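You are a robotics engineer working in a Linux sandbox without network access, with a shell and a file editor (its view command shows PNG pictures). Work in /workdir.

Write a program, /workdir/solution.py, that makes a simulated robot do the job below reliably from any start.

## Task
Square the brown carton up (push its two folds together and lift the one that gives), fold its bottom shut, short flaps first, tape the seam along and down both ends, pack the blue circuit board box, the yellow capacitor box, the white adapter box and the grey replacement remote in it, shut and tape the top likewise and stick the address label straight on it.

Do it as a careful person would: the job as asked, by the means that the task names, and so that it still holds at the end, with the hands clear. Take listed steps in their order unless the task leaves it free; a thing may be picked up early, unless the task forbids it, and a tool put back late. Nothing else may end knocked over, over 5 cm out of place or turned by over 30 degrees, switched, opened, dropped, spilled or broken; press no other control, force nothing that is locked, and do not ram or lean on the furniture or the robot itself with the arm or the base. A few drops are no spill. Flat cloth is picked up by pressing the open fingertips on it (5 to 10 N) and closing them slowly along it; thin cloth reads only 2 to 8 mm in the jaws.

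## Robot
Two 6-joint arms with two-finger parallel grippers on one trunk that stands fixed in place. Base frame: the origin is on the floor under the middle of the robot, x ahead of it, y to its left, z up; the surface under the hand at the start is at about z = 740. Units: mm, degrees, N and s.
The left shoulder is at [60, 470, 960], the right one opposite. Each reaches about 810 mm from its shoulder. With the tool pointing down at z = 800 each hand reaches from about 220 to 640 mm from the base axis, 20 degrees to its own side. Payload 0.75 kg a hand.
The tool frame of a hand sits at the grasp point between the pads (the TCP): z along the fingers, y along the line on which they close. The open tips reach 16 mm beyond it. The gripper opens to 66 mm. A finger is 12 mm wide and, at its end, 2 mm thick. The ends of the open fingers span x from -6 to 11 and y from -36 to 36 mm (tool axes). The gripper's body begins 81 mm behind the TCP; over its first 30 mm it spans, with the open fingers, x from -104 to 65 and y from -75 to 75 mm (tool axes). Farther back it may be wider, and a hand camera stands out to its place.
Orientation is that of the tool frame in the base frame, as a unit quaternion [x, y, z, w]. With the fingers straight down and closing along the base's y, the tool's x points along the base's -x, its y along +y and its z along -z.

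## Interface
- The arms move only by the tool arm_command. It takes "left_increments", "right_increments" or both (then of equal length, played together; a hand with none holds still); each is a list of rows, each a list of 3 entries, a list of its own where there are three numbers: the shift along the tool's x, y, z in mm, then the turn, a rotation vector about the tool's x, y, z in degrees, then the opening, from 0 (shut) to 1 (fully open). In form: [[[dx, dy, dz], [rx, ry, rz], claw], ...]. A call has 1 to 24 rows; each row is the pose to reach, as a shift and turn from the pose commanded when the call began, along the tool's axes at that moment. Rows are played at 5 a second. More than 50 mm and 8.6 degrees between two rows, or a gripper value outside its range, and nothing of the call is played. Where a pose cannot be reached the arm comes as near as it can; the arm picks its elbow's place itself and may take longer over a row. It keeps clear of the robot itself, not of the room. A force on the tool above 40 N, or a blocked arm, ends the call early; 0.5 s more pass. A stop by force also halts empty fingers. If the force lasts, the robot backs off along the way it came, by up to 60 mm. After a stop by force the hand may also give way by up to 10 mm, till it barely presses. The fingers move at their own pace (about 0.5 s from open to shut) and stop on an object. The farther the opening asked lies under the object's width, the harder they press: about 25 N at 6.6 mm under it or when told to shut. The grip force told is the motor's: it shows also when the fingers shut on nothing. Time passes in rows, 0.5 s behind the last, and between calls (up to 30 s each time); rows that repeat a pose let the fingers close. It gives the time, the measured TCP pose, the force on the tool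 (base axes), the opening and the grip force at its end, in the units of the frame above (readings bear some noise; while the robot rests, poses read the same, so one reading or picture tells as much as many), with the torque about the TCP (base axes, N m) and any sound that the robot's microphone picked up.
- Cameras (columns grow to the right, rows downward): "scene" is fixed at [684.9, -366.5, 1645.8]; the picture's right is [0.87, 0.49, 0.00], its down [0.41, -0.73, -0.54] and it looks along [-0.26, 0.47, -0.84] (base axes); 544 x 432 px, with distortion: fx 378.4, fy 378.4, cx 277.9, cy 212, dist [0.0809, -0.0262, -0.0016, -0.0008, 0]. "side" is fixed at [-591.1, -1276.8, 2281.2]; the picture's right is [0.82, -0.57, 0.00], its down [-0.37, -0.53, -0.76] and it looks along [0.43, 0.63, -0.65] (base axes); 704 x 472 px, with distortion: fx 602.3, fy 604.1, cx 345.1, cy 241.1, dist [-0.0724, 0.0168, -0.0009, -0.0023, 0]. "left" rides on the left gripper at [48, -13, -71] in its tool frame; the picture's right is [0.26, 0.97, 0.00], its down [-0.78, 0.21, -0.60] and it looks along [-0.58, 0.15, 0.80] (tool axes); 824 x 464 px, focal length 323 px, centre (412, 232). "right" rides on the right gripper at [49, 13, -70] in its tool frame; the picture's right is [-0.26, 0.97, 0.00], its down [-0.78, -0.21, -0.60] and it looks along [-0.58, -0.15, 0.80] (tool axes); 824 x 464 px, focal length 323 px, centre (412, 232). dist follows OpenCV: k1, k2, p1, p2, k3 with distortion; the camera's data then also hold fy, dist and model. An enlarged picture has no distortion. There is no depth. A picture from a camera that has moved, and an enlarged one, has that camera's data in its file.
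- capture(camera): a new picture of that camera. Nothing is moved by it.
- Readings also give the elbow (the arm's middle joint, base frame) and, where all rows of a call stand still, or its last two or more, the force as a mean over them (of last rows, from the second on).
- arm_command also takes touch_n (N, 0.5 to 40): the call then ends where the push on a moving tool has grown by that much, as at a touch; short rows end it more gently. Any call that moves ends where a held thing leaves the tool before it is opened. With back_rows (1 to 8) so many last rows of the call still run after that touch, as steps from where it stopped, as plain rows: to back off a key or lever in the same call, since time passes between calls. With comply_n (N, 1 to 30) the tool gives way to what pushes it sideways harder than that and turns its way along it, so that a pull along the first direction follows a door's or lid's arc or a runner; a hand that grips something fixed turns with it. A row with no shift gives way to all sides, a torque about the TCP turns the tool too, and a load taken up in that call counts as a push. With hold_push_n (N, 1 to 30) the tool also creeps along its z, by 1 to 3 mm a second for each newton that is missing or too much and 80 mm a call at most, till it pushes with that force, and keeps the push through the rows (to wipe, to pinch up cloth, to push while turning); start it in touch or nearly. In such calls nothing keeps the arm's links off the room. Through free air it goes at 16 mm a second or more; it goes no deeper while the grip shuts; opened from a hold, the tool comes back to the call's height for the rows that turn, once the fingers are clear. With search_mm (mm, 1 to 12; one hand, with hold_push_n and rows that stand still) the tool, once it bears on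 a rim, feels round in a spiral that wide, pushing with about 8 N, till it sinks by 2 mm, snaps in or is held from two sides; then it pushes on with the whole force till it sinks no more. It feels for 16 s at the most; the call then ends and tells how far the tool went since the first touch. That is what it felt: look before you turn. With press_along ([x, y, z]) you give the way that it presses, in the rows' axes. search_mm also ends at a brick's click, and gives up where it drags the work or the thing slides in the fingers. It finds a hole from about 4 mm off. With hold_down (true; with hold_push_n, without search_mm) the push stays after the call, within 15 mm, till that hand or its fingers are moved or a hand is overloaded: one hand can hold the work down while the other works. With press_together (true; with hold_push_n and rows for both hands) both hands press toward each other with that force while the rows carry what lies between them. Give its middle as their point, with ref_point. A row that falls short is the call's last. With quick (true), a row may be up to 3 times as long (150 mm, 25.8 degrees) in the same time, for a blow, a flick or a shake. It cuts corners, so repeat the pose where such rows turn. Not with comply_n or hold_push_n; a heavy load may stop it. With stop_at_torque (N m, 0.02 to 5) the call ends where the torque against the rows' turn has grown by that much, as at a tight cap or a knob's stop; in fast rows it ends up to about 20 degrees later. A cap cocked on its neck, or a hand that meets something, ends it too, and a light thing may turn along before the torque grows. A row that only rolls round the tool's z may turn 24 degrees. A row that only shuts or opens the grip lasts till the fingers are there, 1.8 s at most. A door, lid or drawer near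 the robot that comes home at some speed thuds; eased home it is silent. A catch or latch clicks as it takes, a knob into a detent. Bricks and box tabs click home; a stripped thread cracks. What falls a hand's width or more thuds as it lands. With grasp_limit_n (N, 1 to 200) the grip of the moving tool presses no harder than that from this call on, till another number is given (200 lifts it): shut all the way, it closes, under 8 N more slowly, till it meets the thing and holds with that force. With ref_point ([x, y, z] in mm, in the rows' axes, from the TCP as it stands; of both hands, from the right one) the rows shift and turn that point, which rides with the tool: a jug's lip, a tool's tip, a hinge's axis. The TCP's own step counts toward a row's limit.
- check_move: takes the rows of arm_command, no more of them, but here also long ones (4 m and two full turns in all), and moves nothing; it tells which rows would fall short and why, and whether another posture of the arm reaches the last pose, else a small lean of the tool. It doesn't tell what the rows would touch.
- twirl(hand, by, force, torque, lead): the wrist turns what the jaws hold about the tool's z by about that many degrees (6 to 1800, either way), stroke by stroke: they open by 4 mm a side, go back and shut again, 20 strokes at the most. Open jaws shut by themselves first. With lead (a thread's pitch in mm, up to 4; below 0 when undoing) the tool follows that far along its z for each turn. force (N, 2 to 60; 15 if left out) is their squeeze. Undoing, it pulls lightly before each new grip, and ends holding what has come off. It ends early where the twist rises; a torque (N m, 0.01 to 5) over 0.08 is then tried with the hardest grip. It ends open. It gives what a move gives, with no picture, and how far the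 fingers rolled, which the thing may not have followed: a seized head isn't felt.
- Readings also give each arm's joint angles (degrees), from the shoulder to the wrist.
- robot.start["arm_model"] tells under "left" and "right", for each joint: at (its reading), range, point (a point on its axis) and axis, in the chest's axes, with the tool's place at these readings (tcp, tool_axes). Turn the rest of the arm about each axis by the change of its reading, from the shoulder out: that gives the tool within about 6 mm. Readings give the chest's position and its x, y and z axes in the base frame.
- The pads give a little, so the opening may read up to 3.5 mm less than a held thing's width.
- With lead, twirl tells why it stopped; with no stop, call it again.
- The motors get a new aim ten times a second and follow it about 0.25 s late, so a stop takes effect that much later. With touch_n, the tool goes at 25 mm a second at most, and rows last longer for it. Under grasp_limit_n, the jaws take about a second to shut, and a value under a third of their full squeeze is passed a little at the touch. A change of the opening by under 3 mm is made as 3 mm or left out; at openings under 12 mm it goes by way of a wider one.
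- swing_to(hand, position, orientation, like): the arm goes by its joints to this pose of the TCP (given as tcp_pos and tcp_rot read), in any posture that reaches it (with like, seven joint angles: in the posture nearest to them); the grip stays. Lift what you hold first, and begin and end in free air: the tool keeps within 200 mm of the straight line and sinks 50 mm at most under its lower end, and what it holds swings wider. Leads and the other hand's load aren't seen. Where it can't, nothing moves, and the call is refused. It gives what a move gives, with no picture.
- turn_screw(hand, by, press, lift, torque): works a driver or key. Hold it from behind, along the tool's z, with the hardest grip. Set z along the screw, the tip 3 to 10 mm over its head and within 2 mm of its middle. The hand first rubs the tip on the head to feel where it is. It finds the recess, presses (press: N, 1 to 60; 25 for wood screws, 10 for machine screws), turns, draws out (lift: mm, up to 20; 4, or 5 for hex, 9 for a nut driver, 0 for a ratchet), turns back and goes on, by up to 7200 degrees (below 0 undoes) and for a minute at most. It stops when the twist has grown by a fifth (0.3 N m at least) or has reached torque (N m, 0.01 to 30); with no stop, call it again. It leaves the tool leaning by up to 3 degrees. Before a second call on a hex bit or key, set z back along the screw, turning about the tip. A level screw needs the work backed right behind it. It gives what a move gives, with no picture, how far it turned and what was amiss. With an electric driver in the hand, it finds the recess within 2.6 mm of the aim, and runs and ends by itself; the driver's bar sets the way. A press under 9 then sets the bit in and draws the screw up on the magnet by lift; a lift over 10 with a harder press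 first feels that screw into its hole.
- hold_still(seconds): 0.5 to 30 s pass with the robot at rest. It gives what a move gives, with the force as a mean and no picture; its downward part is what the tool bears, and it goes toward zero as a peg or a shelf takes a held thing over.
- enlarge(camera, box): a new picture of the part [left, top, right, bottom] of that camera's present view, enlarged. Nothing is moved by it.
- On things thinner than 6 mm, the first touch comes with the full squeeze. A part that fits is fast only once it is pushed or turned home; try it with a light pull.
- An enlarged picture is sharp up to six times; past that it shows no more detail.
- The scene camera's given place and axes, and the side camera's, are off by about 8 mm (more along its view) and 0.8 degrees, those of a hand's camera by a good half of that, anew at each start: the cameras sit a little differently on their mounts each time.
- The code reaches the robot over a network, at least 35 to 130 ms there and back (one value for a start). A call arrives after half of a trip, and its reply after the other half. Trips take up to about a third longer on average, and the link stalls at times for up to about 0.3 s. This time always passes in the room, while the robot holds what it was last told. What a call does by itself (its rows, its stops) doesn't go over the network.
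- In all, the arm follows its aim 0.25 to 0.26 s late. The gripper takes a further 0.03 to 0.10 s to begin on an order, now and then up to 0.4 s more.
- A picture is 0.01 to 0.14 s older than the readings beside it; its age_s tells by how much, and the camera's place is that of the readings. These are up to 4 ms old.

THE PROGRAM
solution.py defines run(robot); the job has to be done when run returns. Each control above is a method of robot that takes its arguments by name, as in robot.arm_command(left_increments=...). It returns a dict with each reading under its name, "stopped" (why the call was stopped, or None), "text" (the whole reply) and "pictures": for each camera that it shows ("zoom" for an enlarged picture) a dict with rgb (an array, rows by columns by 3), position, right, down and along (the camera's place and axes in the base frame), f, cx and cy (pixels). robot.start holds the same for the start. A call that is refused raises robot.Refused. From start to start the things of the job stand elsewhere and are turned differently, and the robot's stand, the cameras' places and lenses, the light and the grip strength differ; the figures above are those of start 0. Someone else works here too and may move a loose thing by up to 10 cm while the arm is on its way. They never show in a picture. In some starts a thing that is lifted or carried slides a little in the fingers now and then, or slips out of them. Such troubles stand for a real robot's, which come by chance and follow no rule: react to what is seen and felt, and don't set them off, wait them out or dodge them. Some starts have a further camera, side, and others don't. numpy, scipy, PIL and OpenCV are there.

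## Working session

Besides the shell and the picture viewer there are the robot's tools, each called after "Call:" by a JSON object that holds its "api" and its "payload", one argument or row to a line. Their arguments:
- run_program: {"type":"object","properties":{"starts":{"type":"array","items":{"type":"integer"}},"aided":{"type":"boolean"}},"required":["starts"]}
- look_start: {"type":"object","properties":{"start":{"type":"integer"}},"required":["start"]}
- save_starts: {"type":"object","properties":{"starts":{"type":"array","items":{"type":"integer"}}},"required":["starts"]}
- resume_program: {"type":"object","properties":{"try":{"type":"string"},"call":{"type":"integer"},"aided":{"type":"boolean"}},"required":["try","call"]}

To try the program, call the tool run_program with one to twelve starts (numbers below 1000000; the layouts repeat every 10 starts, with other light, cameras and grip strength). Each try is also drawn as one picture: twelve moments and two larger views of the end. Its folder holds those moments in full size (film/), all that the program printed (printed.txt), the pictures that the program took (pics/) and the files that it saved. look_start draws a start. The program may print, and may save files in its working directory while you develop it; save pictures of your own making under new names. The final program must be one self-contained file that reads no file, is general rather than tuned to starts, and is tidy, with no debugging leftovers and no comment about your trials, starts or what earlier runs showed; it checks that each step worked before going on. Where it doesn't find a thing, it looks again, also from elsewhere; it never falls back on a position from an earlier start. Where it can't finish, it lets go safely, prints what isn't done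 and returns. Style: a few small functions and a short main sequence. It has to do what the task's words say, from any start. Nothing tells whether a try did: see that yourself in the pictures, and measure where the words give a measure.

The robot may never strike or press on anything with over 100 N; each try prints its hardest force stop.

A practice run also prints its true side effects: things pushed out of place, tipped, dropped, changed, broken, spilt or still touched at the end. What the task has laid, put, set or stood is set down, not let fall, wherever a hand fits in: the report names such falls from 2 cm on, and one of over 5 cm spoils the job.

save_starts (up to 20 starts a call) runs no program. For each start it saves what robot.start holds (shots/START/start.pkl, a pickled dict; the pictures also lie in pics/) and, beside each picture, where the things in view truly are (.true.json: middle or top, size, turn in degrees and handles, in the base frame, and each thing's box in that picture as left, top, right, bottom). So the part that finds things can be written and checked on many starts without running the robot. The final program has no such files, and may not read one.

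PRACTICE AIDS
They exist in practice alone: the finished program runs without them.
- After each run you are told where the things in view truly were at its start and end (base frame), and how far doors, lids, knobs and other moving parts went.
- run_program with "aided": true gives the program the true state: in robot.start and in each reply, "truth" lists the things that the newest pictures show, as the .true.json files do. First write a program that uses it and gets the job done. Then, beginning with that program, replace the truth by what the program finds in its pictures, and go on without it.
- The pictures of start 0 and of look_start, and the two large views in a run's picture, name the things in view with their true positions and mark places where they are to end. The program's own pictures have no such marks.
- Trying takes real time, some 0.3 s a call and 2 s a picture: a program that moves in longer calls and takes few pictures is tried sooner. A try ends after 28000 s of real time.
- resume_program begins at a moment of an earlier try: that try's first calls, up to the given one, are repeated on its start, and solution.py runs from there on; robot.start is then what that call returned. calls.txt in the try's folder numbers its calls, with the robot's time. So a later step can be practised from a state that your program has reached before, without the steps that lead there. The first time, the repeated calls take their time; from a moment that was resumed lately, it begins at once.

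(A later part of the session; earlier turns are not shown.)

Call:
{"api": "run_program", "payload": {
  "starts": [36,38,60,61,62,63,64,65,66,67,68,69],
  "aided": true
}}

```text
start 36: the program ran to its end; ended at 393 s after 235 calls; force stops 0; side effects: none; picture: runs/078_start36/film.png
truly, at the start (base frame, mm): blue circuit board box middle [369.0, 466.0, 753.0], turned -83.0 degrees; brown carton inside top [478.0, 229.0, 818.0], turned -96.0 degrees; yellow capacitor box middle [471.0, 470.0, 755.0], turned -104.0 degrees; white adapter box middle [558.0, 489.0, 757.0], turned -82.0 degrees; grey replacement remote middle [599.0, -285.0, 749.0], turned -13.0 degrees; address label middle [665.0, 526.0, 815.0], turned -114.0 degrees; brown carton back bottom flap middle [419.0, 84.0, 751.0], turned to 0.0 degrees (shut 90.0, open 0.0); brown carton back wall middle [508.0, 76.0, 751.0], turned to 178.0 degrees (shut 90.0, open 0.0); brown carton left bottom flap middle [441.0, 268.0, 748.0], turned to 0.0 degrees (shut 90.0, open 0.0); red tape gun middle [512.0, -129.0, 769.0], turned -13.0 degrees; brown carton front bottom flap middle [434.0, 233.0, 742.0], turned to 0.0 degrees (shut 90.0, open 0.0); brown carton back top flap middle [596.0, 67.0, 751.0], turned to 0.0 degrees (shut 90.0, open 0.0); brown carton left wall middle [525.0, 260.0, 748.0], turned to 2.0 degrees (shut 90.0, open 0.0); brown carton left top flap middle [610.0, 252.0, 748.0], turned to 0.0 degrees (shut 90.0, open 0.0)
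truly, at the end (base frame, mm): blue circuit board box middle [369.0, 466.0, 753.0], turned -83.0 degrees; brown carton inside top [478.0, 229.0, 818.0], turned -96.0 degrees; yellow capacitor box middle [471.0, 470.0, 755.0], turned -104.0 degrees; white adapter box middle [558.0, 489.0, 757.0], turned -82.0 degrees; grey replacement remote middle [599.0, -285.0, 749.0], turned -13.0 degrees; address label middle [665.0, 526.0, 815.0], turned -114.0 degrees; green polish jar middle [372.0, -538.0, 769.0], turned -90.0 degrees; red screen brush middle [368.0, -478.0, 785.0], turned -90.0 degrees; brown carton left bottom flap middle [441.0, 268.0, 748.0], turned to 0.0 degrees (shut 90.0, open 0.0); brown carton front bottom flap middle [434.0, 233.0, 742.0], turned to 0.0 degrees (shut 90.0, open 0.0); brown carton left wall middle [525.0, 260.0, 748.0], turned to 2.0 degrees (shut 90.0, open 0.0); brown carton back bottom flap middle [419.0, 84.0, 751.0], turned to 0.0 degrees (shut 90.0, open 0.0); brown carton left top flap middle [610.0, 252.0, 748.0], turned to 0.0 degrees (shut 90.0, open 0.0); brown carton front top flap middle [610.0, 216.0, 742.0], turned to 0.0 degrees (shut 90.0, open 0.0); brown carton back wall middle [508.0, 76.0, 751.0], turned to 178.0 degrees (shut 90.0, open 0.0); brown carton right bottom flap middle [420.0, 49.0, 744.0], turned to -0.0 degrees (shut 90.0, open 0.0)
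truly, parts that move: brown carton back bottom flap turns from 90 (shut) to 0 (open) degrees: 0 at the start, 0 to 0 on the way, 0 at the end; brown carton back wall turns from 90 (shut) to 0 (open) degrees: 178 at the start, 178 to 178 on the way, 178 at the end; brown carton left bottom flap turns from 90 (shut) to 0 (open) degrees: 0 at the start, 0 to 0 on the way, 0 at the end; brown carton front bottom flap turns from 90 (shut) to 0 (open) degrees: 0 at the start, 0 to 0 on the way, 0 at the end; brown carton back top flap turns from 90 (shut) to 0 (open) degrees: 0 at the start, 0 to 0 on the way, 0 at the end; brown carton left wall turns from 90 (shut) to 0 (open) degrees: 2 at the start, 2 to 2 on the way, 2 at the end; brown carton left top flap turns from 90 (shut) to 0 (open) degrees: 0 at the start, 0 to 0 on the way, 0 at the end; brown carton front top flap turns from 90 (shut) to 0 (open) degrees: 0 at the start, 0 to 0 on the way, 0 at the end
TROUBLE at stage 1 392.9 given up []

start 38: the program ran to its end; ended at 2022 s after 920 calls; force stops 0; side effects: none; picture: runs/078_start38/film.png
truly, at the start (base frame, mm): brown carton middle [412.0, 220.0, 742.0], turned -91.0 degrees; blue circuit board box middle [409.0, 531.0, 753.0], turned -24.0 degrees; brown carton inside top [367.0, 221.0, 818.0], turned -91.0 degrees; yellow capacitor box middle [395.0, 392.0, 755.0], turned -31.0 degrees; white adapter box middle [513.0, 410.0, 757.0], turned -62.0 degrees; grey replacement remote middle [383.0, -254.0, 749.0], turned 172.0 degrees; address label middle [653.0, 489.0, 815.0], turned -105.0 degrees; brown carton back bottom flap middle [321.0, 71.0, 751.0], turned to 0.0 degrees (shut 90.0, open 0.0); brown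 carton right bottom flap middle [325.0, 36.0, 744.0], turned to -0.0 degrees (shut 90.0, open 0.0); brown carton back wall middle [410.0, 70.0, 751.0], turned to 178.0 degrees (shut 90.0, open 0.0); brown carton right wall middle [410.0, 35.0, 744.0], turned to 2.0 degrees (shut 90.0, open 0.0); brown carton front bottom flap middle [323.0, 221.0, 742.0], turned to 0.0 degrees (shut 90.0, open 0.0); brown carton right top flap middle [494.0, 34.0, 744.0], turned to -0.0 degrees (shut 90.0, open 0.0); brown carton back top flap middle [499.0, 69.0, 751.0], turned to 0.0 degrees (shut 90.0, open 0.0); brown carton left bottom flap middle [327.0, 256.0, 748.0], turned to 0.0 degrees (shut 90.0, open 0.0); red tape gun middle [442.0, -139.0, 769.0], turned 0.0 degrees
truly, at the end (base frame, mm): brown carton middle [456.0, 43.0, 792.0], turned -180.0 degrees; blue circuit board box middle [453.0, 126.0, 756.0], turned -89.0 degrees; brown carton inside top [455.0, 120.0, 748.0], turned -180.0 degrees; yellow capacitor box middle [521.0, 123.0, 762.0], turned -88.0 degrees; white adapter box middle [383.0, 122.0, 764.0], turned -90.0 degrees; grey replacement remote middle [458.0, 114.0, 789.0], turned 180.0 degrees; address label middle [457.0, 88.0, 845.0], turned -89.0 degrees; brown carton back top flap middle [448.0, 159.0, 843.0], turned to 90.0 degrees (shut 90.0, open 0.0); green polish jar middle [322.0, -538.0, 769.0], turned -90.0 degrees; red screen brush middle [318.0, -478.0, 785.0], turned -90.0 degrees; brown carton right top flap middle [378.0, 121.0, 839.0], turned to 89.9 degrees (shut 90.0, open 0.0); brown carton back wall middle [448.0, 197.0, 792.0], turned to 92.6 degrees (shut 90.0, open 0.0); brown carton left top flap middle [526.0, 119.0,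 839.0], turned to 89.9 degrees (shut 90.0, open 0.0); brown carton front top flap middle [455.0, 82.0, 843.0], turned to 90.2 degrees (shut 90.0, open 0.0); brown carton right wall middle [340.0, 120.0, 792.0], turned to 87.4 degrees (shut 90.0, open 0.0); brown carton back bottom flap middle [448.0, 159.0, 742.0], turned to 90.0 degrees (shut 90.0, open 0.0)
truly, parts that move: brown carton back bottom flap turns from 90 (shut) to 0 (open) degrees: 0 at the start, -2.5 to 90.4 on the way, 90 at the end; brown carton right bottom flap turns from 90 (shut) to 0 (open) degrees: -0 at the start, -0 to 153.1 on the way, 89.7 at the end; brown carton back wall turns from 90 (shut) to 0 (open) degrees: 178 at the start, 45 to 178 on the way, 92.6 at the end; brown carton right wall turns from 90 (shut) to 0 (open) degrees: 2 at the start, 2 to 135 on the way, 87.4 at the end; brown carton front bottom flap turns from 90 (shut) to 0 (open) degrees: 0 at the start, -1.5 to 90.4 on the way, 90 at the end; brown carton right top flap turns from 90 (shut) to 0 (open) degrees: -0 at the start, -67.6 to 119.8 on the way, 89.9 at the end; brown carton back top flap turns from 90 (shut) to 0 (open) degrees: 0 at the start, -92.9 to 90.3 on the way, 90 at the end; brown carton left bottom flap turns from 90 (shut) to 0 (open) degrees: 0 at the start, 0 to 149.4 on the way, 89.7 at the end

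start 60: the program ran to its end; ended at 2305 s after 1090 calls; force stops 0; side effects: none; picture: runs/078_start60/film.png
truly, at the start (base frame, mm): brown carton middle [383.0, 173.0, 742.0], turned -71.0 degrees; blue circuit board box middle [421.0, 536.0, 753.0], turned 1.0 degrees; brown carton inside top [341.0, 158.0, 818.0], turned -71.0 degrees; yellow capacitor box middle [404.0, 434.0, 755.0], turned -85.0 degrees; white adapter box middle [517.0, 406.0, 757.0], turned -98.0 degrees; grey replacement remote middle [389.0, -308.0, 749.0], turned -174.0 degrees; address label middle [603.0, 458.0, 815.0], turned -85.0 degrees; brown carton back bottom flap middle [348.0, 2.0, 751.0], turned to 0.0 degrees (shut 90.0, open 0.0); brown carton front bottom flap middle [299.0, 144.0, 742.0], turned to 0.0 degrees (shut 90.0, open 0.0); brown carton back wall middle [432.0, 31.0, 751.0], turned to 178.0 degrees (shut 90.0, open 0.0); brown carton left bottom flap middle [292.0, 178.0, 748.0], turned to 0.0 degrees (shut 90.0, open 0.0); brown carton left wall middle [372.0, 206.0, 748.0], turned to 2.0 degrees (shut 90.0, open 0.0); brown carton back top flap middle [516.0, 60.0, 751.0], turned to 0.0 degrees (shut 90.0, open 0.0); red tape gun middle [474.0, -123.0, 769.0], turned -7.0 degrees; brown carton front top flap middle [467.0, 202.0, 742.0], turned to 0.0 degrees (shut 90.0, open 0.0); brown carton left top flap middle [452.0, 234.0, 748.0], turned to 0.0 degrees (shut 90.0, open 0.0)
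truly, at the end (base frame, mm): brown carton middle [457.0, 44.0, 792.0], turned -180.0 degrees; blue circuit board box middle [453.0, 124.0, 756.0], turned -90.0 degrees; brown carton inside top [457.0, 121.0, 748.0], turned -180.0 degrees; yellow capacitor box middle [524.0, 119.0, 762.0], turned -92.0 degrees; grey replacement remote middle [461.0, 110.0, 789.0], turned -178.0 degrees; address label middle [459.0, 91.0, 845.0], turned -89.0 degrees; brown carton back top flap middle [450.0, 159.0, 843.0], turned to 90.0 degrees (shut 90.0, open 0.0); green polish jar middle [322.0, -538.0, 769.0], turned -90.0 degrees; brown carton right top flap middle [380.0, 122.0, 839.0], turned to 89.9 degrees (shut 90.0, open 0.0); red screen brush middle [318.0, -478.0, 785.0], turned -90.0 degrees; brown carton back wall middle [450.0, 198.0, 792.0], turned to 92.6 degrees (shut 90.0, open 0.0); brown carton left top flap middle [527.0, 120.0, 839.0], turned to 89.9 degrees (shut 90.0, open 0.0); brown carton front top flap middle [457.0, 82.0, 843.0], turned to 90.2 degrees (shut 90.0, open 0.0); brown carton right wall middle [342.0, 121.0, 792.0], turned to 87.4 degrees (shut 90.0, open 0.0); brown carton back bottom flap middle [450.0, 159.0, 742.0], turned to 90.0 degrees (shut 90.0, open 0.0); brown carton left wall middle [566.0, 121.0, 792.0], turned to 87.4 degrees (shut 90.0, open 0.0)
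truly, parts that move: brown carton back bottom flap turns from 90 (shut) to 0 (open) degrees: 0 at the start, -2.5 to 90.4 on the way, 90 at the end; brown carton front bottom flap turns from 90 (shut) to 0 (open) degrees: 0 at the start, -1.5 to 90.4 on the way, 90 at the end; brown carton back wall turns from 90 (shut) to 0 (open) degrees: 178 at the start, 45 to 178 on the way, 92.6 at the end; brown carton left bottom flap turns from 90 (shut) to 0 (open) degrees: 0 at the start, 0 to 147.2 on the way, 89.7 at the end; brown carton left wall turns from 90 (shut) to 0 (open) degrees: 2 at the start, 2 to 135 on the way, 87.4 at the end; brown carton back top flap turns from 90 (shut) to 0 (open) degrees: 0 at the start, -90.8 to 90.3 on the way, 90 at the end; brown carton front top flap turns from 90 (shut) to 0 (open) degrees: 0 at the start, -95.2 to 90.3 on the way, 90.2 at the end; brown carton left top flap turns from 90 (shut) to 0 (open) degrees: 0 at the start, -68.7 to 122.5 on the way, 89.9 at the end

start 61: the program ran to its end; ended at 2128 s after 976 calls; force stops 1, the hardest at 40 N; side effects: none; picture: runs/078_start61/film.png
truly, at the start (base frame, mm): brown carton middle [434.0, 219.0, 742.0], turned -74.0 degrees; blue circuit board box middle [374.0, 432.0, 753.0], turned -88.0 degrees; brown carton inside top [391.0, 206.0, 818.0], turned -74.0 degrees; yellow capacitor box middle [481.0, 403.0, 755.0], turned 22.0 degrees; white adapter box middle [512.0, 499.0, 757.0], turned 14.0 degrees; grey replacement remote middle [482.0, -283.0, 749.0], turned -173.0 degrees; address label middle [688.0, 493.0, 815.0], turned -123.0 degrees; brown carton back bottom flap middle [391.0, 50.0, 751.0], turned to 0.0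 degrees (shut 90.0, open 0.0); brown carton right bottom flap middle [405.0, 17.0, 744.0], turned to -0.0 degrees (shut 90.0, open 0.0); brown carton front bottom flap middle [349.0, 194.0, 742.0], turned to 0.0 degrees (shut 90.0, open 0.0); brown carton back wall middle [477.0, 75.0, 751.0], turned to 178.0 degrees (shut 90.0, open 0.0); brown carton left bottom flap middle [343.0, 228.0, 748.0], turned to 0.0 degrees (shut 90.0, open 0.0); brown carton right wall middle [487.0, 41.0, 744.0], turned to 2.0 degrees (shut 90.0, open 0.0); brown carton left wall middle [424.0, 253.0, 748.0], turned to 2.0 degrees (shut 90.0, open 0.0); brown carton back top flap middle [562.0, 100.0, 751.0], turned to 0.0 degrees (shut 90.0, open 0.0); red tape gun middle [497.0, -148.0, 769.0], turned 11.0 degrees
truly, at the end (base frame, mm): brown carton middle [451.0, 49.0, 792.0], turned 180.0 degrees; blue circuit board box middle [446.0, 131.0, 756.0], turned -91.0 degrees; brown carton inside top [451.0, 126.0, 748.0], turned 180.0 degrees; yellow capacitor box middle [514.0, 126.0, 762.0], turned -87.0 degrees; white adapter box middle [377.0, 128.0, 764.0], turned -91.0 degrees; grey replacement remote middle [454.0, 117.0, 789.0], turned 180.0 degrees; address label middle [452.0, 93.0, 845.0], turned -90.0 degrees; brown carton back top flap middle [445.0, 165.0, 843.0], turned to 90.0 degrees (shut 90.0, open 0.0); brown carton right top flap middle [375.0, 128.0, 839.0], turned to 89.9 degrees (shut 90.0, open 0.0); green polish jar middle [372.0, -538.0, 769.0], turned -90.0 degrees; brown carton back wall middle [445.0, 203.0, 792.0], turned to 92.4 degrees (shut 90.0, open 0.0); red screen brush middle [368.0, -478.0, 785.0], turned -90.0 degrees; brown carton front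 top flap middle [451.0, 87.0, 843.0], turned to 90.2 degrees (shut 90.0, open 0.0); brown carton left top flap middle [522.0, 124.0, 839.0], turned to 89.9 degrees (shut 90.0, open 0.0); brown carton right wall middle [337.0, 126.0, 792.0], turned to 87.6 degrees (shut 90.0, open 0.0); brown carton back bottom flap middle [445.0, 165.0, 742.0], turned to 90.0 degrees (shut 90.0, open 0.0)
truly, parts that move: brown carton back bottom flap turns from 90 (shut) to 0 (open) degrees: 0 at the start, -2.5 to 90.4 on the way, 90 at the end; brown carton right bottom flap turns from 90 (shut) to 0 (open) degrees: -0 at the start, -0 to 152.2 on the way, 89.7 at the end; brown carton front bottom flap turns from 90 (shut) to 0 (open) degrees: 0 at the start, -1.5 to 90.4 on the way, 90 at the end; brown carton back wall turns from 90 (shut) to 0 (open) degrees: 178 at the start, 45 to 178 on the way, 92.4 at the end; brown carton left bottom flap turns from 90 (shut) to 0 (open) degrees: 0 at the start, 0 to 153.1 on the way, 89.7 at the end; brown carton right wall turns from 90 (shut) to 0 (open) degrees: 2 at the start, 2 to 135 on the way, 87.6 at the end; brown carton left wall turns from 90 (shut) to 0 (open) degrees: 2 at the start, 2 to 135 on the way, 87.6 at the end; brown carton back top flap turns from 90 (shut) to 0 (open) degrees: 0 at the start, -93.9 to 90.3 on the way, 90 at the end

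start 62: the program ran to its end; ended at 2036 s after 948 calls; force stops 0; side effects: none; picture: runs/078_start62/film.png
truly, at the start (base frame, mm): blue circuit board box middle [407.0, 483.0, 753.0], turned -96.0 degrees; brown carton inside top [460.0, 241.0, 818.0], turned -111.0 degrees; yellow capacitor box middle [521.0, 541.0, 755.0], turned 51.0 degrees; white adapter box middle [526.0, 425.0, 757.0], turned -94.0 degrees; grey replacement remote middle [469.0, -316.0, 749.0], turned 173.0 degrees; address label middle [679.0, 530.0, 815.0], turned -93.0 degrees; brown carton right bottom flap middle [357.0, 82.0, 744.0], turned to -0.0 degrees (shut 90.0, open 0.0); brown carton back bottom flap middle [366.0, 116.0, 751.0], turned to 0.0 degrees (shut 90.0, open 0.0); brown carton left bottom flap middle [435.0, 288.0, 748.0], turned to 0.0 degrees (shut 90.0, open 0.0); brown carton front bottom flap middle [419.0, 256.0, 742.0], turned to 0.0 degrees (shut 90.0, open 0.0); brown carton right wall middle [436.0, 52.0, 744.0], turned to 2.0 degrees (shut 90.0, open 0.0); brown carton back wall middle [449.0, 85.0, 751.0], turned to 178.0 degrees (shut 90.0, open 0.0); brown carton left wall middle [514.0, 258.0, 748.0], turned to 2.0 degrees (shut 90.0, open 0.0); brown carton right top flap middle [516.0, 22.0, 744.0], turned to -0.0 degrees (shut 90.0, open 0.0); brown carton back top flap middle [532.0, 53.0, 751.0], turned to 0.0 degrees (shut 90.0, open 0.0); red tape gun middle [502.0, -151.0, 769.0], turned 0.0 degrees
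truly, at the end (base frame, mm): brown carton middle [447.0, 49.0, 792.0], turned -179.0 degrees; blue circuit board box middle [440.0, 129.0, 756.0], turned -89.0 degrees; brown carton inside top [446.0, 126.0, 748.0], turned -179.0 degrees; yellow capacitor box middle [507.0, 128.0, 762.0], turned 90.0 degrees; white adapter box middle [367.0, 126.0, 764.0], turned -90.0 degrees; grey replacement remote middle [446.0, 115.0, 789.0], turned -179.0 degrees; address label middle [448.0, 94.0, 845.0], turned -90.0 degrees; brown carton back top flap middle [439.0, 165.0, 843.0], turned to 90.0 degrees (shut 90.0, open 0.0); brown carton right top flap middle [369.0, 127.0, 839.0], turned to 89.9 degrees (shut 90.0, open 0.0); green polish jar middle [372.0, -538.0, 769.0], turned -90.0 degrees; red screen brush middle [368.0, -478.0, 785.0], turned -90.0 degrees; brown carton back wall middle [439.0, 203.0, 792.0], turned to 92.6 degrees (shut 90.0, open 0.0); brown carton front top flap middle [447.0, 87.0, 843.0], turned to 90.2 degrees (shut 90.0, open 0.0); brown carton left top flap middle [517.0, 125.0, 839.0], turned to 89.9 degrees (shut 90.0, open 0.0); brown carton right wall middle [331.0, 125.0, 792.0], turned to 87.4 degrees (shut 90.0, open 0.0); brown carton back bottom flap middle [439.0, 165.0, 742.0], turned to 90.0 degrees (shut 90.0, open 0.0)
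truly, parts that move: brown carton right bottom flap turns from 90 (shut) to 0 (open) degrees: -0 at the start, -0 to 152.6 on the way, 89.7 at the end; brown carton back bottom flap turns from 90 (shut) to 0 (open) degrees: 0 at the start, -2.6 to 90.4 on the way, 90 at the end; brown carton left bottom flap turns from 90 (shut) to 0 (open) degrees: 0 at the start, -0.8 to 147.3 on the way, 89.7 at the end; brown carton front bottom flap turns from 90 (shut) to 0 (open) degrees: 0 at the start, -1.5 to 90.4 on the way, 90 at the end; brown carton right wall turns from 90 (shut) to 0 (open) degrees: 2 at the start, 2 to 135 on the way, 87.4 at the end; brown carton back wall turns from 90 (shut) to 0 (open) degrees: 178 at the start, 45 to 178 on the way, 92.6 at the end; brown carton left wall turns from 90 (shut) to 0 (open) degrees: 2 at the start, 2 to 135 on the way, 87.4 at the end; brown carton right top flap turns from 90 (shut) to 0 (open) degrees: -0 at the start, -65.6 to 120 on the way, 89.9 at the end

start 63: the program ran to its end; ended at 2084 s after 955 calls; force stops 0; side effects: none; picture: runs/078_start63/film.png
truly, at the start (base frame, mm): brown carton middle [421.0, 206.0, 742.0], turned -83.0 degrees; blue circuit board box middle [354.0, 543.0, 753.0], turned 30.0 degrees; brown carton inside top [376.0, 201.0, 818.0], turned -83.0 degrees; yellow capacitor box middle [340.0, 414.0, 755.0], turned -103.0 degrees; white adapter box middle [496.0, 416.0, 757.0], turned -49.0 degrees; grey replacement remote middle [451.0, -303.0, 749.0], turned -15.0 degrees; address label middle [614.0, 496.0, 815.0], turned -73.0 degrees; brown carton back bottom flap middle [350.0, 47.0, 751.0], turned to 0.0 degrees (shut 90.0, open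 0.0); brown carton right bottom flap middle [358.0, 13.0, 744.0], turned to -0.0 degrees (shut 90.0, open 0.0); brown carton back wall middle [438.0, 57.0, 751.0], turned to 178.0 degrees (shut 90.0, open 0.0); brown carton right wall middle [442.0, 22.0, 744.0], turned to 2.0 degrees (shut 90.0, open 0.0); brown carton front bottom flap middle [333.0, 196.0, 742.0], turned to 0.0 degrees (shut 90.0, open 0.0); brown carton left bottom flap middle [332.0, 231.0, 748.0], turned to 0.0 degrees (shut 90.0, open 0.0); brown carton back top flap middle [526.0, 68.0, 751.0], turned to 0.0 degrees (shut 90.0, open 0.0); brown carton right top flap middle [527.0, 32.0, 744.0], turned to -0.0 degrees (shut 90.0, open 0.0); brown carton left wall middle [417.0, 241.0, 748.0], turned to 2.0 degrees (shut 90.0, open 0.0)
truly, at the end (base frame, mm): brown carton middle [448.0, 43.0, 792.0], turned 180.0 degrees; blue circuit board box middle [445.0, 124.0, 756.0], turned 90.0 degrees; brown carton inside top [448.0, 120.0, 748.0], turned 180.0 degrees; yellow capacitor box middle [515.0, 124.0, 762.0], turned -89.0 degrees; white adapter box middle [374.0, 121.0, 764.0], turned -90.0 degrees; grey replacement remote middle [443.0, 113.0, 789.0], turned 0.0 degrees; address label middle [451.0, 87.0, 845.0], turned -91.0 degrees; brown carton back top flap middle [442.0, 159.0, 843.0], turned to 90.1 degrees (shut 90.0, open 0.0); red screen brush middle [318.0, -478.0, 785.0], turned -90.0 degrees; brown carton right top flap middle [372.0, 122.0, 839.0], turned to 89.9 degrees (shut 90.0, open 0.0); brown carton back wall middle [443.0, 197.0, 792.0], turned to 92.3 degrees (shut 90.0, open 0.0); brown carton left top flap middle [519.0, 118.0, 839.0], turned to 89.9 degrees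 (shut 90.0, open 0.0); brown carton front top flap middle [448.0, 81.0, 843.0], turned to 90.2 degrees (shut 90.0, open 0.0); brown carton right wall middle [333.0, 121.0, 792.0], turned to 87.7 degrees (shut 90.0, open 0.0); brown carton back bottom flap middle [442.0, 159.0, 742.0], turned to 90.0 degrees (shut 90.0, open 0.0); brown carton right bottom flap middle [372.0, 122.0, 745.0], turned to 89.7 degrees (shut 90.0, open 0.0)
truly, parts that move: brown carton back bottom flap turns from 90 (shut) to 0 (open) degrees: 0 at the start, -2.6 to 90.4 on the way, 90 at the end; brown carton right bottom flap turns from 90 (shut) to 0 (open) degrees: -0 at the start, -0 to 152.2 on the way, 89.7 at the end; brown carton back wall turns from 90 (shut) to 0 (open) degrees: 178 at the start, 45 to 178 on the way, 92.3 at the end; brown carton right wall turns from 90 (shut) to 0 (open) degrees: 2 at the start, 2 to 135 on the way, 87.7 at the end; brown carton front bottom flap turns from 90 (shut) to 0 (open) degrees: 0 at the start, -1.5 to 90.4 on the way, 90 at the end; brown carton left bottom flap turns from 90 (shut) to 0 (open) degrees: 0 at the start, 0 to 145.6 on the way, 89.7 at the end; brown carton back top flap turns from 90 (shut) to 0 (open) degrees: 0 at the start, -89.6 to 90.7 on the way, 90.1 at the end; brown carton right top flap turns from 90 (shut) to 0 (open) degrees: -0 at the start, -69.6 to 119.9 on the way, 89.9 at the end

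start 64: the program ran to its end; ended at 2032 s after 924 calls; force stops 2, the hardest at 40 N; side effects: none; picture: runs/078_start64/film.png
truly, at the start (base frame, mm): brown carton middle [346.0, 217.0, 742.0], turned -85.0 degrees; blue circuit board box middle [347.0, 505.0, 753.0], turned 112.0 degrees; brown carton inside top [301.0, 213.0, 818.0], turned -85.0 degrees; yellow capacitor box middle [499.0, 377.0, 755.0], turned 68.0 degrees; white adapter box middle [491.0, 510.0, 757.0], turned -87.0 degrees; grey replacement remote middle [446.0, -279.0, 749.0], turned -151.0 degrees; address label middle [638.0, 473.0, 815.0], turned -58.0 degrees; brown carton back bottom flap middle [270.0, 60.0, 751.0], turned to 0.0 degrees (shut 90.0, open 0.0); brown carton back wall middle [359.0, 68.0, 751.0], turned to 178.0 degrees (shut 90.0, open 0.0); brown carton back top flap middle [447.0, 75.0, 751.0], turned to 0.0 degrees (shut 90.0, open 0.0); brown carton left bottom flap middle [258.0, 245.0, 748.0], turned to 0.0 degrees (shut 90.0, open 0.0); red tape gun middle [414.0, -108.0, 769.0], turned -6.0 degrees; brown carton left wall middle [343.0, 252.0, 748.0], turned to 2.0 degrees (shut 90.0, open 0.0); brown carton front bottom flap middle [257.0, 209.0, 742.0], turned to 0.0 degrees (shut 90.0, open 0.0); brown carton left top flap middle [427.0, 259.0, 748.0], turned to 0.0 degrees (shut 90.0, open 0.0); brown carton front top flap middle [434.0, 225.0, 742.0], turned to 0.0 degrees (shut 90.0, open 0.0)
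truly, at the end (base frame, mm): brown carton middle [453.0, 48.0, 792.0], turned -180.0 degrees; blue circuit board box middle [451.0, 127.0, 756.0], turned 90.0 degrees; brown carton inside top [453.0, 124.0, 748.0], turned -180.0 degrees; yellow capacitor box middle [522.0, 128.0, 762.0], turned 91.0 degrees; white adapter box middle [382.0, 131.0, 764.0], turned -88.0 degrees; grey replacement remote middle [457.0, 118.0, 789.0], turned 180.0 degrees; address label middle [452.0, 92.0, 845.0], turned -90.0 degrees; brown carton back top flap middle [447.0, 163.0, 843.0], turned to 90.1 degrees (shut 90.0, open 0.0); green polish jar middle [272.0, -538.0, 769.0], turned -90.0 degrees; red screen brush middle [268.0, -478.0, 785.0], turned -90.0 degrees; brown carton right top flap middle [376.0, 126.0, 839.0], turned to 89.9 degrees (shut 90.0, open 0.0); brown carton back wall middle [447.0, 201.0, 792.0], turned to 92.4 degrees (shut 90.0, open 0.0); brown carton front top flap middle [453.0, 86.0, 843.0], turned to 90.2 degrees (shut 90.0, open 0.0); brown carton left top flap middle [524.0, 123.0, 839.0], turned to 89.9 degrees (shut 90.0, open 0.0); brown carton right wall middle [338.0, 124.0, 792.0], turned to 87.6 degrees (shut 90.0, open 0.0); brown carton back bottom flap middle [447.0, 163.0, 742.0], turned to 90.0 degrees (shut 90.0, open 0.0)
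truly, parts that move: brown carton back bottom flap turns from 90 (shut) to 0 (open) degrees: 0 at the start, -2.5 to 90.4 on the way, 90 at the end; brown carton back wall turns from 90 (shut) to 0 (open) degrees: 178 at the start, 45 to 178 on the way, 92.4 at the end; brown carton back top flap turns from 90 (shut) to 0 (open) degrees: 0 at the start, -93.9 to 90.3 on the way, 90.1 at the end; brown carton left bottom flap turns from 90 (shut) to 0 (open) degrees: 0 at the start, -1 to 149.5 on the way, 89.7 at the end; brown carton left wall turns from 90 (shut) to 0 (open) degrees: 2 at the start, 2 to 135 on the way, 87.6 at the end; brown carton front bottom flap turns from 90 (shut) to 0 (open) degrees: 0 at the start, -1.5 to 90.4 on the way, 90 at the end; brown carton left top flap turns from 90 (shut) to 0 (open) degrees: 0 at the start, -68.1 to 122.4 on the way, 89.9 at the end; brown carton front top flap turns from 90 (shut) to 0 (open) degrees: 0 at the start, -95.1 to 90.3 on the way, 90.2 at the end

start 65: the program ran to its end; ended at 2048 s after 942 calls; force stops 0; side effects: none; picture: runs/078_start65/film.png
truly, at the start (base frame, mm): brown carton middle [492.0, 212.0, 742.0], turned -87.0 degrees; blue circuit board box middle [491.0, 544.0, 753.0], turned 179.0 degrees; brown carton inside top [448.0, 209.0, 818.0], turned -87.0 degrees; yellow capacitor box middle [354.0, 436.0, 755.0], turned 43.0 degrees; white adapter box middle [509.0, 400.0, 757.0], turned -35.0 degrees; grey replacement remote middle [486.0, -249.0, 749.0], turned -179.0 degrees; address label middle [654.0, 465.0, 815.0], turned -111.0 degrees; brown carton back bottom flap middle [411.0, 57.0, 751.0], turned to 0.0 degrees (shut 90.0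, open 0.0); brown carton right bottom flap middle [417.0, 22.0, 744.0], turned to -0.0 degrees (shut 90.0, open 0.0); brown carton front bottom flap middle [403.0, 207.0, 742.0], turned to 0.0 degrees (shut 90.0, open 0.0); brown carton back wall middle [500.0, 62.0, 751.0], turned to 178.0 degrees (shut 90.0, open 0.0); brown carton left bottom flap middle [405.0, 242.0, 748.0], turned to 0.0 degrees (shut 90.0, open 0.0); red tape gun middle [462.0, -118.0, 769.0], turned 9.0 degrees; brown carton left wall middle [490.0, 247.0, 748.0], turned to 2.0 degrees (shut 90.0, open 0.0); brown carton back top flap middle [588.0, 66.0, 751.0], turned to 0.0 degrees (shut 90.0, open 0.0); brown carton right top flap middle [586.0, 31.0, 744.0], turned to -0.0 degrees (shut 90.0, open 0.0)
truly, at the end (base frame, mm): brown carton middle [457.0, 48.0, 792.0], turned -179.0 degrees; blue circuit board box middle [454.0, 128.0, 756.0], turned 90.0 degrees; brown carton inside top [457.0, 124.0, 748.0], turned -179.0 degrees; yellow capacitor box middle [528.0, 129.0, 762.0], turned 89.0 degrees; white adapter box middle [382.0, 128.0, 764.0], turned -89.0 degrees; grey replacement remote middle [458.0, 120.0, 789.0], turned -180.0 degrees; address label middle [455.0, 91.0, 845.0], turned -90.0 degrees; brown carton back top flap middle [450.0, 163.0, 843.0], turned to 90.1 degrees (shut 90.0, open 0.0); green polish jar middle [322.0, -538.0, 769.0], turned -90.0 degrees; red screen brush middle [318.0, -478.0, 785.0], turned -90.0 degrees; brown carton right top flap middle [380.0, 125.0, 839.0], turned to 89.9 degrees (shut 90.0, open 0.0); brown carton back wall middle [450.0, 201.0, 792.0], turned to 92.5 degrees (shut 90.0, open 0.0); brown carton front top flap middle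 [457.0, 86.0, 843.0], turned to 90.2 degrees (shut 90.0, open 0.0); brown carton left top flap middle [527.0, 124.0, 839.0], turned to 89.9 degrees (shut 90.0, open 0.0); brown carton right wall middle [342.0, 123.0, 792.0], turned to 87.5 degrees (shut 90.0, open 0.0); brown carton back bottom flap middle [450.0, 163.0, 742.0], turned to 90.0 degrees (shut 90.0, open 0.0)
truly, parts that move: brown carton back bottom flap turns from 90 (shut) to 0 (open) degrees: 0 at the start, -2.5 to 90.4 on the way, 90 at the end; brown carton right bottom flap turns from 90 (shut) to 0 (open) degrees: -0 at the start, -0 to 151.8 on the way, 89.7 at the end; brown carton front bottom flap turns from 90 (shut) to 0 (open) degrees: 0 at the start, -1.5 to 90.4 on the way, 90 at the end; brown carton back wall turns from 90 (shut) to 0 (open) degrees: 178 at the start, 45 to 178 on the way, 92.5 at the end; brown carton left bottom flap turns from 90 (shut) to 0 (open) degrees: 0 at the start, 0 to 148.6 on the way, 89.7 at the end; brown carton left wall turns from 90 (shut) to 0 (open) degrees: 2 at the start, 2 to 135 on the way, 87.5 at the end; brown carton back top flap turns from 90 (shut) to 0 (open) degrees: 0 at the start, -95.5 to 90.3 on the way, 90.1 at the end; brown carton right top flap turns from 90 (shut) to 0 (open) degrees: -0 at the start, -68.5 to 119.8 on the way, 89.9 at the end

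start 66: the program ran to its end; ended at 2053 s after 960 calls; force stops 0; side effects: none; picture: runs/078_start66/film.png
truly, at the start (base frame, mm): brown carton middle [522.0, 225.0, 742.0], turned -96.0 degrees; blue circuit board box middle [369.0, 466.0, 753.0], turned -83.0 degrees; brown carton inside top [478.0, 229.0, 818.0], turned -96.0 degrees; yellow capacitor box middle [471.0, 470.0, 755.0], turned -104.0 degrees; white adapter box middle [558.0, 489.0, 757.0], turned -82.0 degrees; grey replacement remote middle [599.0, -285.0, 749.0], turned -13.0 degrees; address label middle [665.0, 526.0, 815.0], turned -114.0 degrees; brown carton right bottom flap middle [420.0, 49.0, 744.0], turned to -0.0 degrees (shut 90.0, open 0.0); brown carton back bottom flap middle [419.0, 84.0, 751.0], turned to 0.0 degrees (shut 90.0, open 0.0); brown carton left bottom flap middle [441.0, 268.0, 748.0], turned to 0.0 degrees (shut 90.0, open 0.0); brown carton right wall middle [504.0, 40.0, 744.0], turned to 2.0 degrees (shut 90.0, open 0.0); brown carton front bottom flap middle [434.0, 233.0, 742.0], turned to 0.0 degrees (shut 90.0, open 0.0); brown carton back wall middle [508.0, 76.0, 751.0], turned to 178.0 degrees (shut 90.0, open 0.0); brown carton left wall middle [525.0, 260.0, 748.0], turned to 2.0 degrees (shut 90.0, open 0.0); red tape gun middle [512.0, -129.0, 769.0], turned -13.0 degrees; brown carton right top flap middle [589.0, 32.0, 744.0], turned to -0.0 degrees (shut 90.0, open 0.0)
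truly, at the end (base frame, mm): brown carton middle [451.0, 42.0, 792.0], turned 179.0 degrees; blue circuit board box middle [450.0, 125.0, 756.0], turned -92.0 degrees; brown carton inside top [453.0, 119.0, 748.0], turned 179.0 degrees; yellow capacitor box middle [524.0, 119.0, 762.0], turned -91.0 degrees; white adapter box middle [376.0, 141.0, 764.0], turned -88.0 degrees; grey replacement remote middle [445.0, 111.0, 789.0], turned -1.0 degrees; address label middle [454.0, 87.0, 845.0], turned -92.0 degrees; brown carton back top flap middle [447.0, 158.0, 843.0], turned to 90.1 degrees (shut 90.0, open 0.0); brown carton right top flap middle [376.0, 122.0, 839.0], turned to 89.9 degrees (shut 90.0, open 0.0); brown carton back wall middle [448.0, 196.0, 792.0], turned to 92.4 degrees (shut 90.0, open 0.0); green polish jar middle [372.0, -538.0, 769.0], turned -90.0 degrees; red screen brush middle [368.0, -478.0, 785.0], turned -90.0 degrees; brown carton front top flap middle [452.0, 81.0, 843.0], turned to 90.2 degrees (shut 90.0, open 0.0); brown carton left top flap middle [523.0, 116.0, 839.0], turned to 89.9 degrees (shut 90.0, open 0.0); brown carton right wall middle [338.0, 122.0, 792.0], turned to 87.6 degrees (shut 90.0, open 0.0); brown carton back bottom flap middle [447.0, 158.0, 742.0], turned to 90.0 degrees (shut 90.0, open 0.0)
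truly, parts that move: brown carton right bottom flap turns from 90 (shut) to 0 (open) degrees: -0 at the start, -0 to 152.7 on the way, 89.7 at the end; brown carton back bottom flap turns from 90 (shut) to 0 (open) degrees: 0 at the start, -3 to 90.4 on the way, 90 at the end; brown carton left bottom flap turns from 90 (shut) to 0 (open) degrees: 0 at the start, -0.8 to 144.7 on the way, 89.7 at the end; brown carton right wall turns from 90 (shut) to 0 (open) degrees: 2 at the start, 2 to 135 on the way, 87.6 at the end; brown carton front bottom flap turns from 90 (shut) to 0 (open) degrees: 0 at the start, -1.5 to 90.4 on the way, 90 at the end; brown carton back wall turns from 90 (shut) to 0 (open) degrees: 178 at the start, 45 to 178 on the way, 92.4 at the end; brown carton left wall turns from 90 (shut) to 0 (open) degrees: 2 at the start, 2 to 135 on the way, 87.6 at the end; brown carton right top flap turns from 90 (shut) to 0 (open) degrees: -0 at the start, -71.6 to 119.9 on the way, 89.9 at the end

start 67: the program ran to its end; ended at 2040 s after 920 calls; force stops 0; side effects: none; picture: runs/078_start67/film.png
truly, at the start (base frame, mm): brown carton middle [452.0, 243.0, 742.0], turned -83.0 degrees; blue circuit board box middle [336.0, 538.0, 753.0], turned 1.0 degrees; brown carton inside top [408.0, 238.0, 818.0], turned -83.0 degrees; yellow capacitor box middle [385.0, 432.0, 755.0], turned 24.0 degrees; white adapter box middle [535.0, 427.0, 757.0], turned -117.0 degrees; grey replacement remote middle [392.0, -286.0, 749.0], turned -144.0 degrees; address label middle [645.0, 498.0, 815.0], turned -76.0 degrees; brown carton back bottom flap middle [382.0, 84.0, 751.0], turned to 0.0 degrees (shut 90.0, open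 0.0); brown carton right bottom flap middle [390.0, 50.0, 744.0], turned to -0.0 degrees (shut 90.0, open 0.0); red tape gun middle [439.0, -129.0, 769.0], turned -5.0 degrees; brown carton right wall middle [475.0, 60.0, 744.0], turned to 2.0 degrees (shut 90.0, open 0.0); brown carton back wall middle [470.0, 95.0, 751.0], turned to 178.0 degrees (shut 90.0, open 0.0); brown carton left bottom flap middle [364.0, 268.0, 748.0], turned to 0.0 degrees (shut 90.0, open 0.0); brown carton front bottom flap middle [364.0, 233.0, 742.0], turned to 0.0 degrees (shut 90.0, open 0.0); brown carton left wall middle [448.0, 278.0, 748.0], turned to 2.0 degrees (shut 90.0, open 0.0); brown carton right top flap middle [559.0, 70.0, 744.0], turned to -0.0 degrees (shut 90.0, open 0.0)
truly, at the end (base frame, mm): brown carton middle [451.0, 46.0, 792.0], turned -180.0 degrees; blue circuit board box middle [449.0, 125.0, 756.0], turned -89.0 degrees; brown carton inside top [451.0, 123.0, 748.0], turned -180.0 degrees; yellow capacitor box middle [521.0, 125.0, 762.0], turned -90.0 degrees; grey replacement remote middle [453.0, 115.0, 789.0], turned 179.0 degrees; address label middle [451.0, 91.0, 845.0], turned -91.0 degrees; brown carton back top flap middle [445.0, 161.0, 843.0], turned to 90.0 degrees (shut 90.0, open 0.0); green polish jar middle [322.0, -538.0, 769.0], turned -90.0 degrees; red screen brush middle [318.0, -478.0, 785.0], turned -90.0 degrees; brown carton right top flap middle [374.0, 124.0, 839.0], turned to 89.9 degrees (shut 90.0, open 0.0); brown carton back wall middle [445.0, 199.0, 792.0], turned to 92.5 degrees (shut 90.0, open 0.0); brown carton left top flap middle [522.0, 121.0, 839.0], turned to 89.9 degrees (shut 90.0, open 0.0); brown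 carton front top flap middle [451.0, 84.0, 843.0], turned to 90.2 degrees (shut 90.0, open 0.0); brown carton right wall middle [336.0, 123.0, 792.0], turned to 87.5 degrees (shut 90.0, open 0.0); brown carton back bottom flap middle [445.0, 161.0, 742.0], turned to 90.0 degrees (shut 90.0, open 0.0); brown carton left wall middle [560.0, 123.0, 792.0], turned to 87.5 degrees (shut 90.0, open 0.0)
truly, parts that move: brown carton back bottom flap turns from 90 (shut) to 0 (open) degrees: 0 at the start, -2.5 to 90.4 on the way, 90 at the end; brown carton right bottom flap turns from 90 (shut) to 0 (open) degrees: -0 at the start, -0 to 152.5 on the way, 89.7 at the end; brown carton right wall turns from 90 (shut) to 0 (open) degrees: 2 at the start, 2 to 135 on the way, 87.5 at the end; brown carton back wall turns from 90 (shut) to 0 (open) degrees: 178 at the start, 45 to 178 on the way, 92.5 at the end; brown carton left bottom flap turns from 90 (shut) to 0 (open) degrees: 0 at the start, 0 to 147.6 on the way, 89.7 at the end; brown carton front bottom flap turns from 90 (shut) to 0 (open) degrees: 0 at the start, -1.5 to 90.4 on the way, 90 at the end; brown carton left wall turns from 90 (shut) to 0 (open) degrees: 2 at the start, 2 to 135 on the way, 87.5 at the end; brown carton right top flap turns from 90 (shut) to 0 (open) degrees: -0 at the start, -67.8 to 119.8 on the way, 89.9 at the end

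start 68: the program ran to its end; ended at 2012 s after 941 calls; force stops 0; side effects: none; picture: runs/078_start68/film.png
truly, at the start (base frame, mm): brown carton middle [412.0, 220.0, 742.0], turned -91.0 degrees; blue circuit board box middle [409.0, 531.0, 753.0], turned -24.0 degrees; brown carton inside top [367.0, 221.0, 818.0], turned -91.0 degrees; yellow capacitor box middle [395.0, 392.0, 755.0], turned -31.0 degrees; white adapter box middle [513.0, 410.0, 757.0], turned -62.0 degrees; grey replacement remote middle [383.0, -254.0, 749.0], turned 172.0 degrees; address label middle [653.0, 489.0, 815.0], turned -105.0 degrees; brown carton right bottom flap middle [325.0, 36.0, 744.0], turned to -0.0 degrees (shut 90.0, open 0.0); brown carton back bottom flap middle [321.0, 71.0, 751.0], turned to 0.0 degrees (shut 90.0, open 0.0); brown carton right wall middle [410.0, 35.0, 744.0], turned to 2.0 degrees (shut 90.0, open 0.0); brown carton back wall middle [410.0, 70.0, 751.0], turned to 178.0 degrees (shut 90.0, open 0.0); brown carton right top flap middle [494.0, 34.0, 744.0], turned to -0.0 degrees (shut 90.0, open 0.0); red tape gun middle [442.0, -139.0, 769.0], turned 0.0 degrees; brown carton back top flap middle [499.0, 69.0, 751.0], turned to 0.0 degrees (shut 90.0, open 0.0); brown carton front bottom flap middle [323.0, 221.0, 742.0], turned to 0.0 degrees (shut 90.0, open 0.0); brown carton left wall middle [412.0, 255.0, 748.0], turned to 2.0 degrees (shut 90.0, open 0.0)
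truly, at the end (base frame, mm): brown carton middle [458.0, 48.0, 792.0], turned -180.0 degrees; blue circuit board box middle [455.0, 126.0, 756.0], turned -89.0 degrees; brown carton inside top [458.0, 124.0, 748.0], turned -180.0 degrees; yellow capacitor box middle [526.0, 129.0, 762.0], turned -88.0 degrees; white adapter box middle [384.0, 124.0, 764.0], turned -89.0 degrees; grey replacement remote middle [458.0, 115.0, 789.0], turned -180.0 degrees; address label middle [460.0, 95.0, 845.0], turned -90.0 degrees; brown carton back top flap middle [451.0, 163.0, 843.0], turned to 90.1 degrees (shut 90.0, open 0.0); green polish jar middle [322.0, -538.0, 769.0], turned -90.0 degrees; brown carton right top flap middle [381.0, 126.0, 839.0], turned to 89.9 degrees (shut 90.0, open 0.0); brown carton back wall middle [451.0, 201.0, 792.0], turned to 92.5 degrees (shut 90.0, open 0.0); brown carton front top flap middle [458.0, 86.0, 843.0], turned to 90.2 degrees (shut 90.0, open 0.0); brown carton left top flap middle [528.0, 123.0, 839.0], turned to 89.9 degrees (shut 90.0, open 0.0); brown carton right wall middle [343.0, 124.0, 792.0], turned to 87.5 degrees (shut 90.0, open 0.0); brown carton back bottom flap middle [451.0, 163.0, 742.0], turned to 90.0 degrees (shut 90.0, open 0.0); brown carton right bottom flap middle [381.0, 126.0, 745.0], turned to 89.7 degrees (shut 90.0, open 0.0)
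truly, parts that move: brown carton right bottom flap turns from 90 (shut) to 0 (open) degrees: -0 at the start, -0 to 152.5 on the way, 89.7 at the end; brown carton back bottom flap turns from 90 (shut) to 0 (open) degrees: 0 at the start, -2.8 to 90.4 on the way, 90 at the end; brown carton right wall turns from 90 (shut) to 0 (open) degrees: 2 at the start, 2 to 135 on the way, 87.5 at the end; brown carton back wall turns from 90 (shut) to 0 (open) degrees: 178 at the start, 45 to 178 on the way, 92.5 at the end; brown carton right top flap turns from 90 (shut) to 0 (open) degrees: -0 at the start, -69.3 to 119.9 on the way, 89.9 at the end; brown carton back top flap turns from 90 (shut) to 0 (open) degrees: 0 at the start, -94.2 to 90.3 on the way, 90.1 at the end; brown carton front bottom flap turns from 90 (shut) to 0 (open) degrees: 0 at the start, -1.5 to 90.5 on the way, 90 at the end; brown carton left wall turns from 90 (shut) to 0 (open) degrees: 2 at the start, 2 to 135 on the way, 87.5 at the end

start 69: the program ran to its end; ended at 2140 s after 1004 calls; force stops 0; side effects: none; picture: runs/078_start69/film.png
truly, at the start (base frame, mm): blue circuit board box middle [363.0, 502.0, 753.0], turned -114.0 degrees; brown carton inside top [457.0, 215.0, 818.0], turned -90.0 degrees; yellow capacitor box middle [492.0, 550.0, 755.0], turned -37.0 degrees; white adapter box middle [484.0, 421.0, 757.0], turned -75.0 degrees; grey replacement remote middle [468.0, -314.0, 749.0], turned 9.0 degrees; address label middle [672.0, 475.0, 815.0], turned -90.0 degrees; brown carton back bottom flap middle [413.0, 65.0, 751.0], turned to 0.0 degrees (shut 90.0, open 0.0); brown carton right bottom flap middle [417.0, 30.0, 744.0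], turned to -0.0 degrees (shut 90.0, open 0.0); brown carton back wall middle [502.0, 65.0, 751.0], turned to 178.0 degrees (shut 90.0, open 0.0); brown carton right wall middle [502.0, 30.0, 744.0], turned to 2.0 degrees (shut 90.0, open 0.0); brown carton front bottom flap middle [413.0, 215.0, 742.0], turned to 0.0 degrees (shut 90.0, open 0.0); brown carton left bottom flap middle [417.0, 250.0, 748.0], turned to 0.0 degrees (shut 90.0, open 0.0); red tape gun middle [511.0, -139.0, 769.0], turned 0.0 degrees; brown carton right top flap middle [587.0, 30.0, 744.0], turned to -0.0 degrees (shut 90.0, open 0.0); brown carton back top flap middle [591.0, 65.0, 751.0], turned to 0.0 degrees (shut 90.0, open 0.0); brown carton left wall middle [502.0, 250.0, 748.0], turned to 2.0 degrees (shut 90.0, open 0.0)
truly, at the end (base frame, mm): brown carton middle [455.0, 45.0, 792.0], turned 179.0 degrees; blue circuit board box middle [450.0, 128.0, 756.0], turned -91.0 degrees; brown carton inside top [456.0, 122.0, 748.0], turned 179.0 degrees; yellow capacitor box middle [523.0, 137.0, 762.0], turned -90.0 degrees; white adapter box middle [381.0, 127.0, 764.0], turned -91.0 degrees; grey replacement remote middle [447.0, 116.0, 789.0], turned -2.0 degrees; address label middle [457.0, 84.0, 845.0], turned -93.0 degrees; brown carton back top flap middle [450.0, 160.0, 843.0], turned to 90.0 degrees (shut 90.0, open 0.0); brown carton right top flap middle [379.0, 124.0, 839.0], turned to 89.9 degrees (shut 90.0, open 0.0); brown carton back wall middle [451.0, 198.0, 792.0], turned to 92.5 degrees (shut 90.0, open 0.0); green polish jar middle [372.0, -538.0, 769.0], turned -90.0 degrees; red screen brush middle [368.0, -478.0, 785.0], turned -90.0 degrees; brown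 carton front top flap middle [455.0, 83.0, 843.0], turned to 90.2 degrees (shut 90.0, open 0.0); brown carton left top flap middle [526.0, 119.0, 839.0], turned to 89.9 degrees (shut 90.0, open 0.0); brown carton right wall middle [341.0, 123.0, 792.0], turned to 87.5 degrees (shut 90.0, open 0.0); brown carton back bottom flap middle [450.0, 160.0, 742.0], turned to 90.0 degrees (shut 90.0, open 0.0)
truly, parts that move: brown carton back bottom flap turns from 90 (shut) to 0 (open) degrees: 0 at the start, -2.5 to 90.3 on the way, 90 at the end; brown carton right bottom flap turns from 90 (shut) to 0 (open) degrees: -0 at the start, -0 to 147.7 on the way, 89.7 at the end; brown carton back wall turns from 90 (shut) to 0 (open) degrees: 178 at the start, 45 to 178 on the way, 92.5 at the end; brown carton right wall turns from 90 (shut) to 0 (open) degrees: 2 at the start, 2 to 135 on the way, 87.5 at the end; brown carton front bottom flap turns from 90 (shut) to 0 (open) degrees: 0 at the start, -1.5 to 90.4 on the way, 90 at the end; brown carton left bottom flap turns from 90 (shut) to 0 (open) degrees: 0 at the start, 0 to 149 on the way, 89.7 at the end; brown carton right top flap turns from 90 (shut) to 0 (open) degrees: -0 at the start, -68 to 119.8 on the way, 89.9 at the end; brown carton back top flap turns from 90 (shut) to 0 (open) degrees: 0 at the start, -94.1 to 90.3 on the way, 90 at the end
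```

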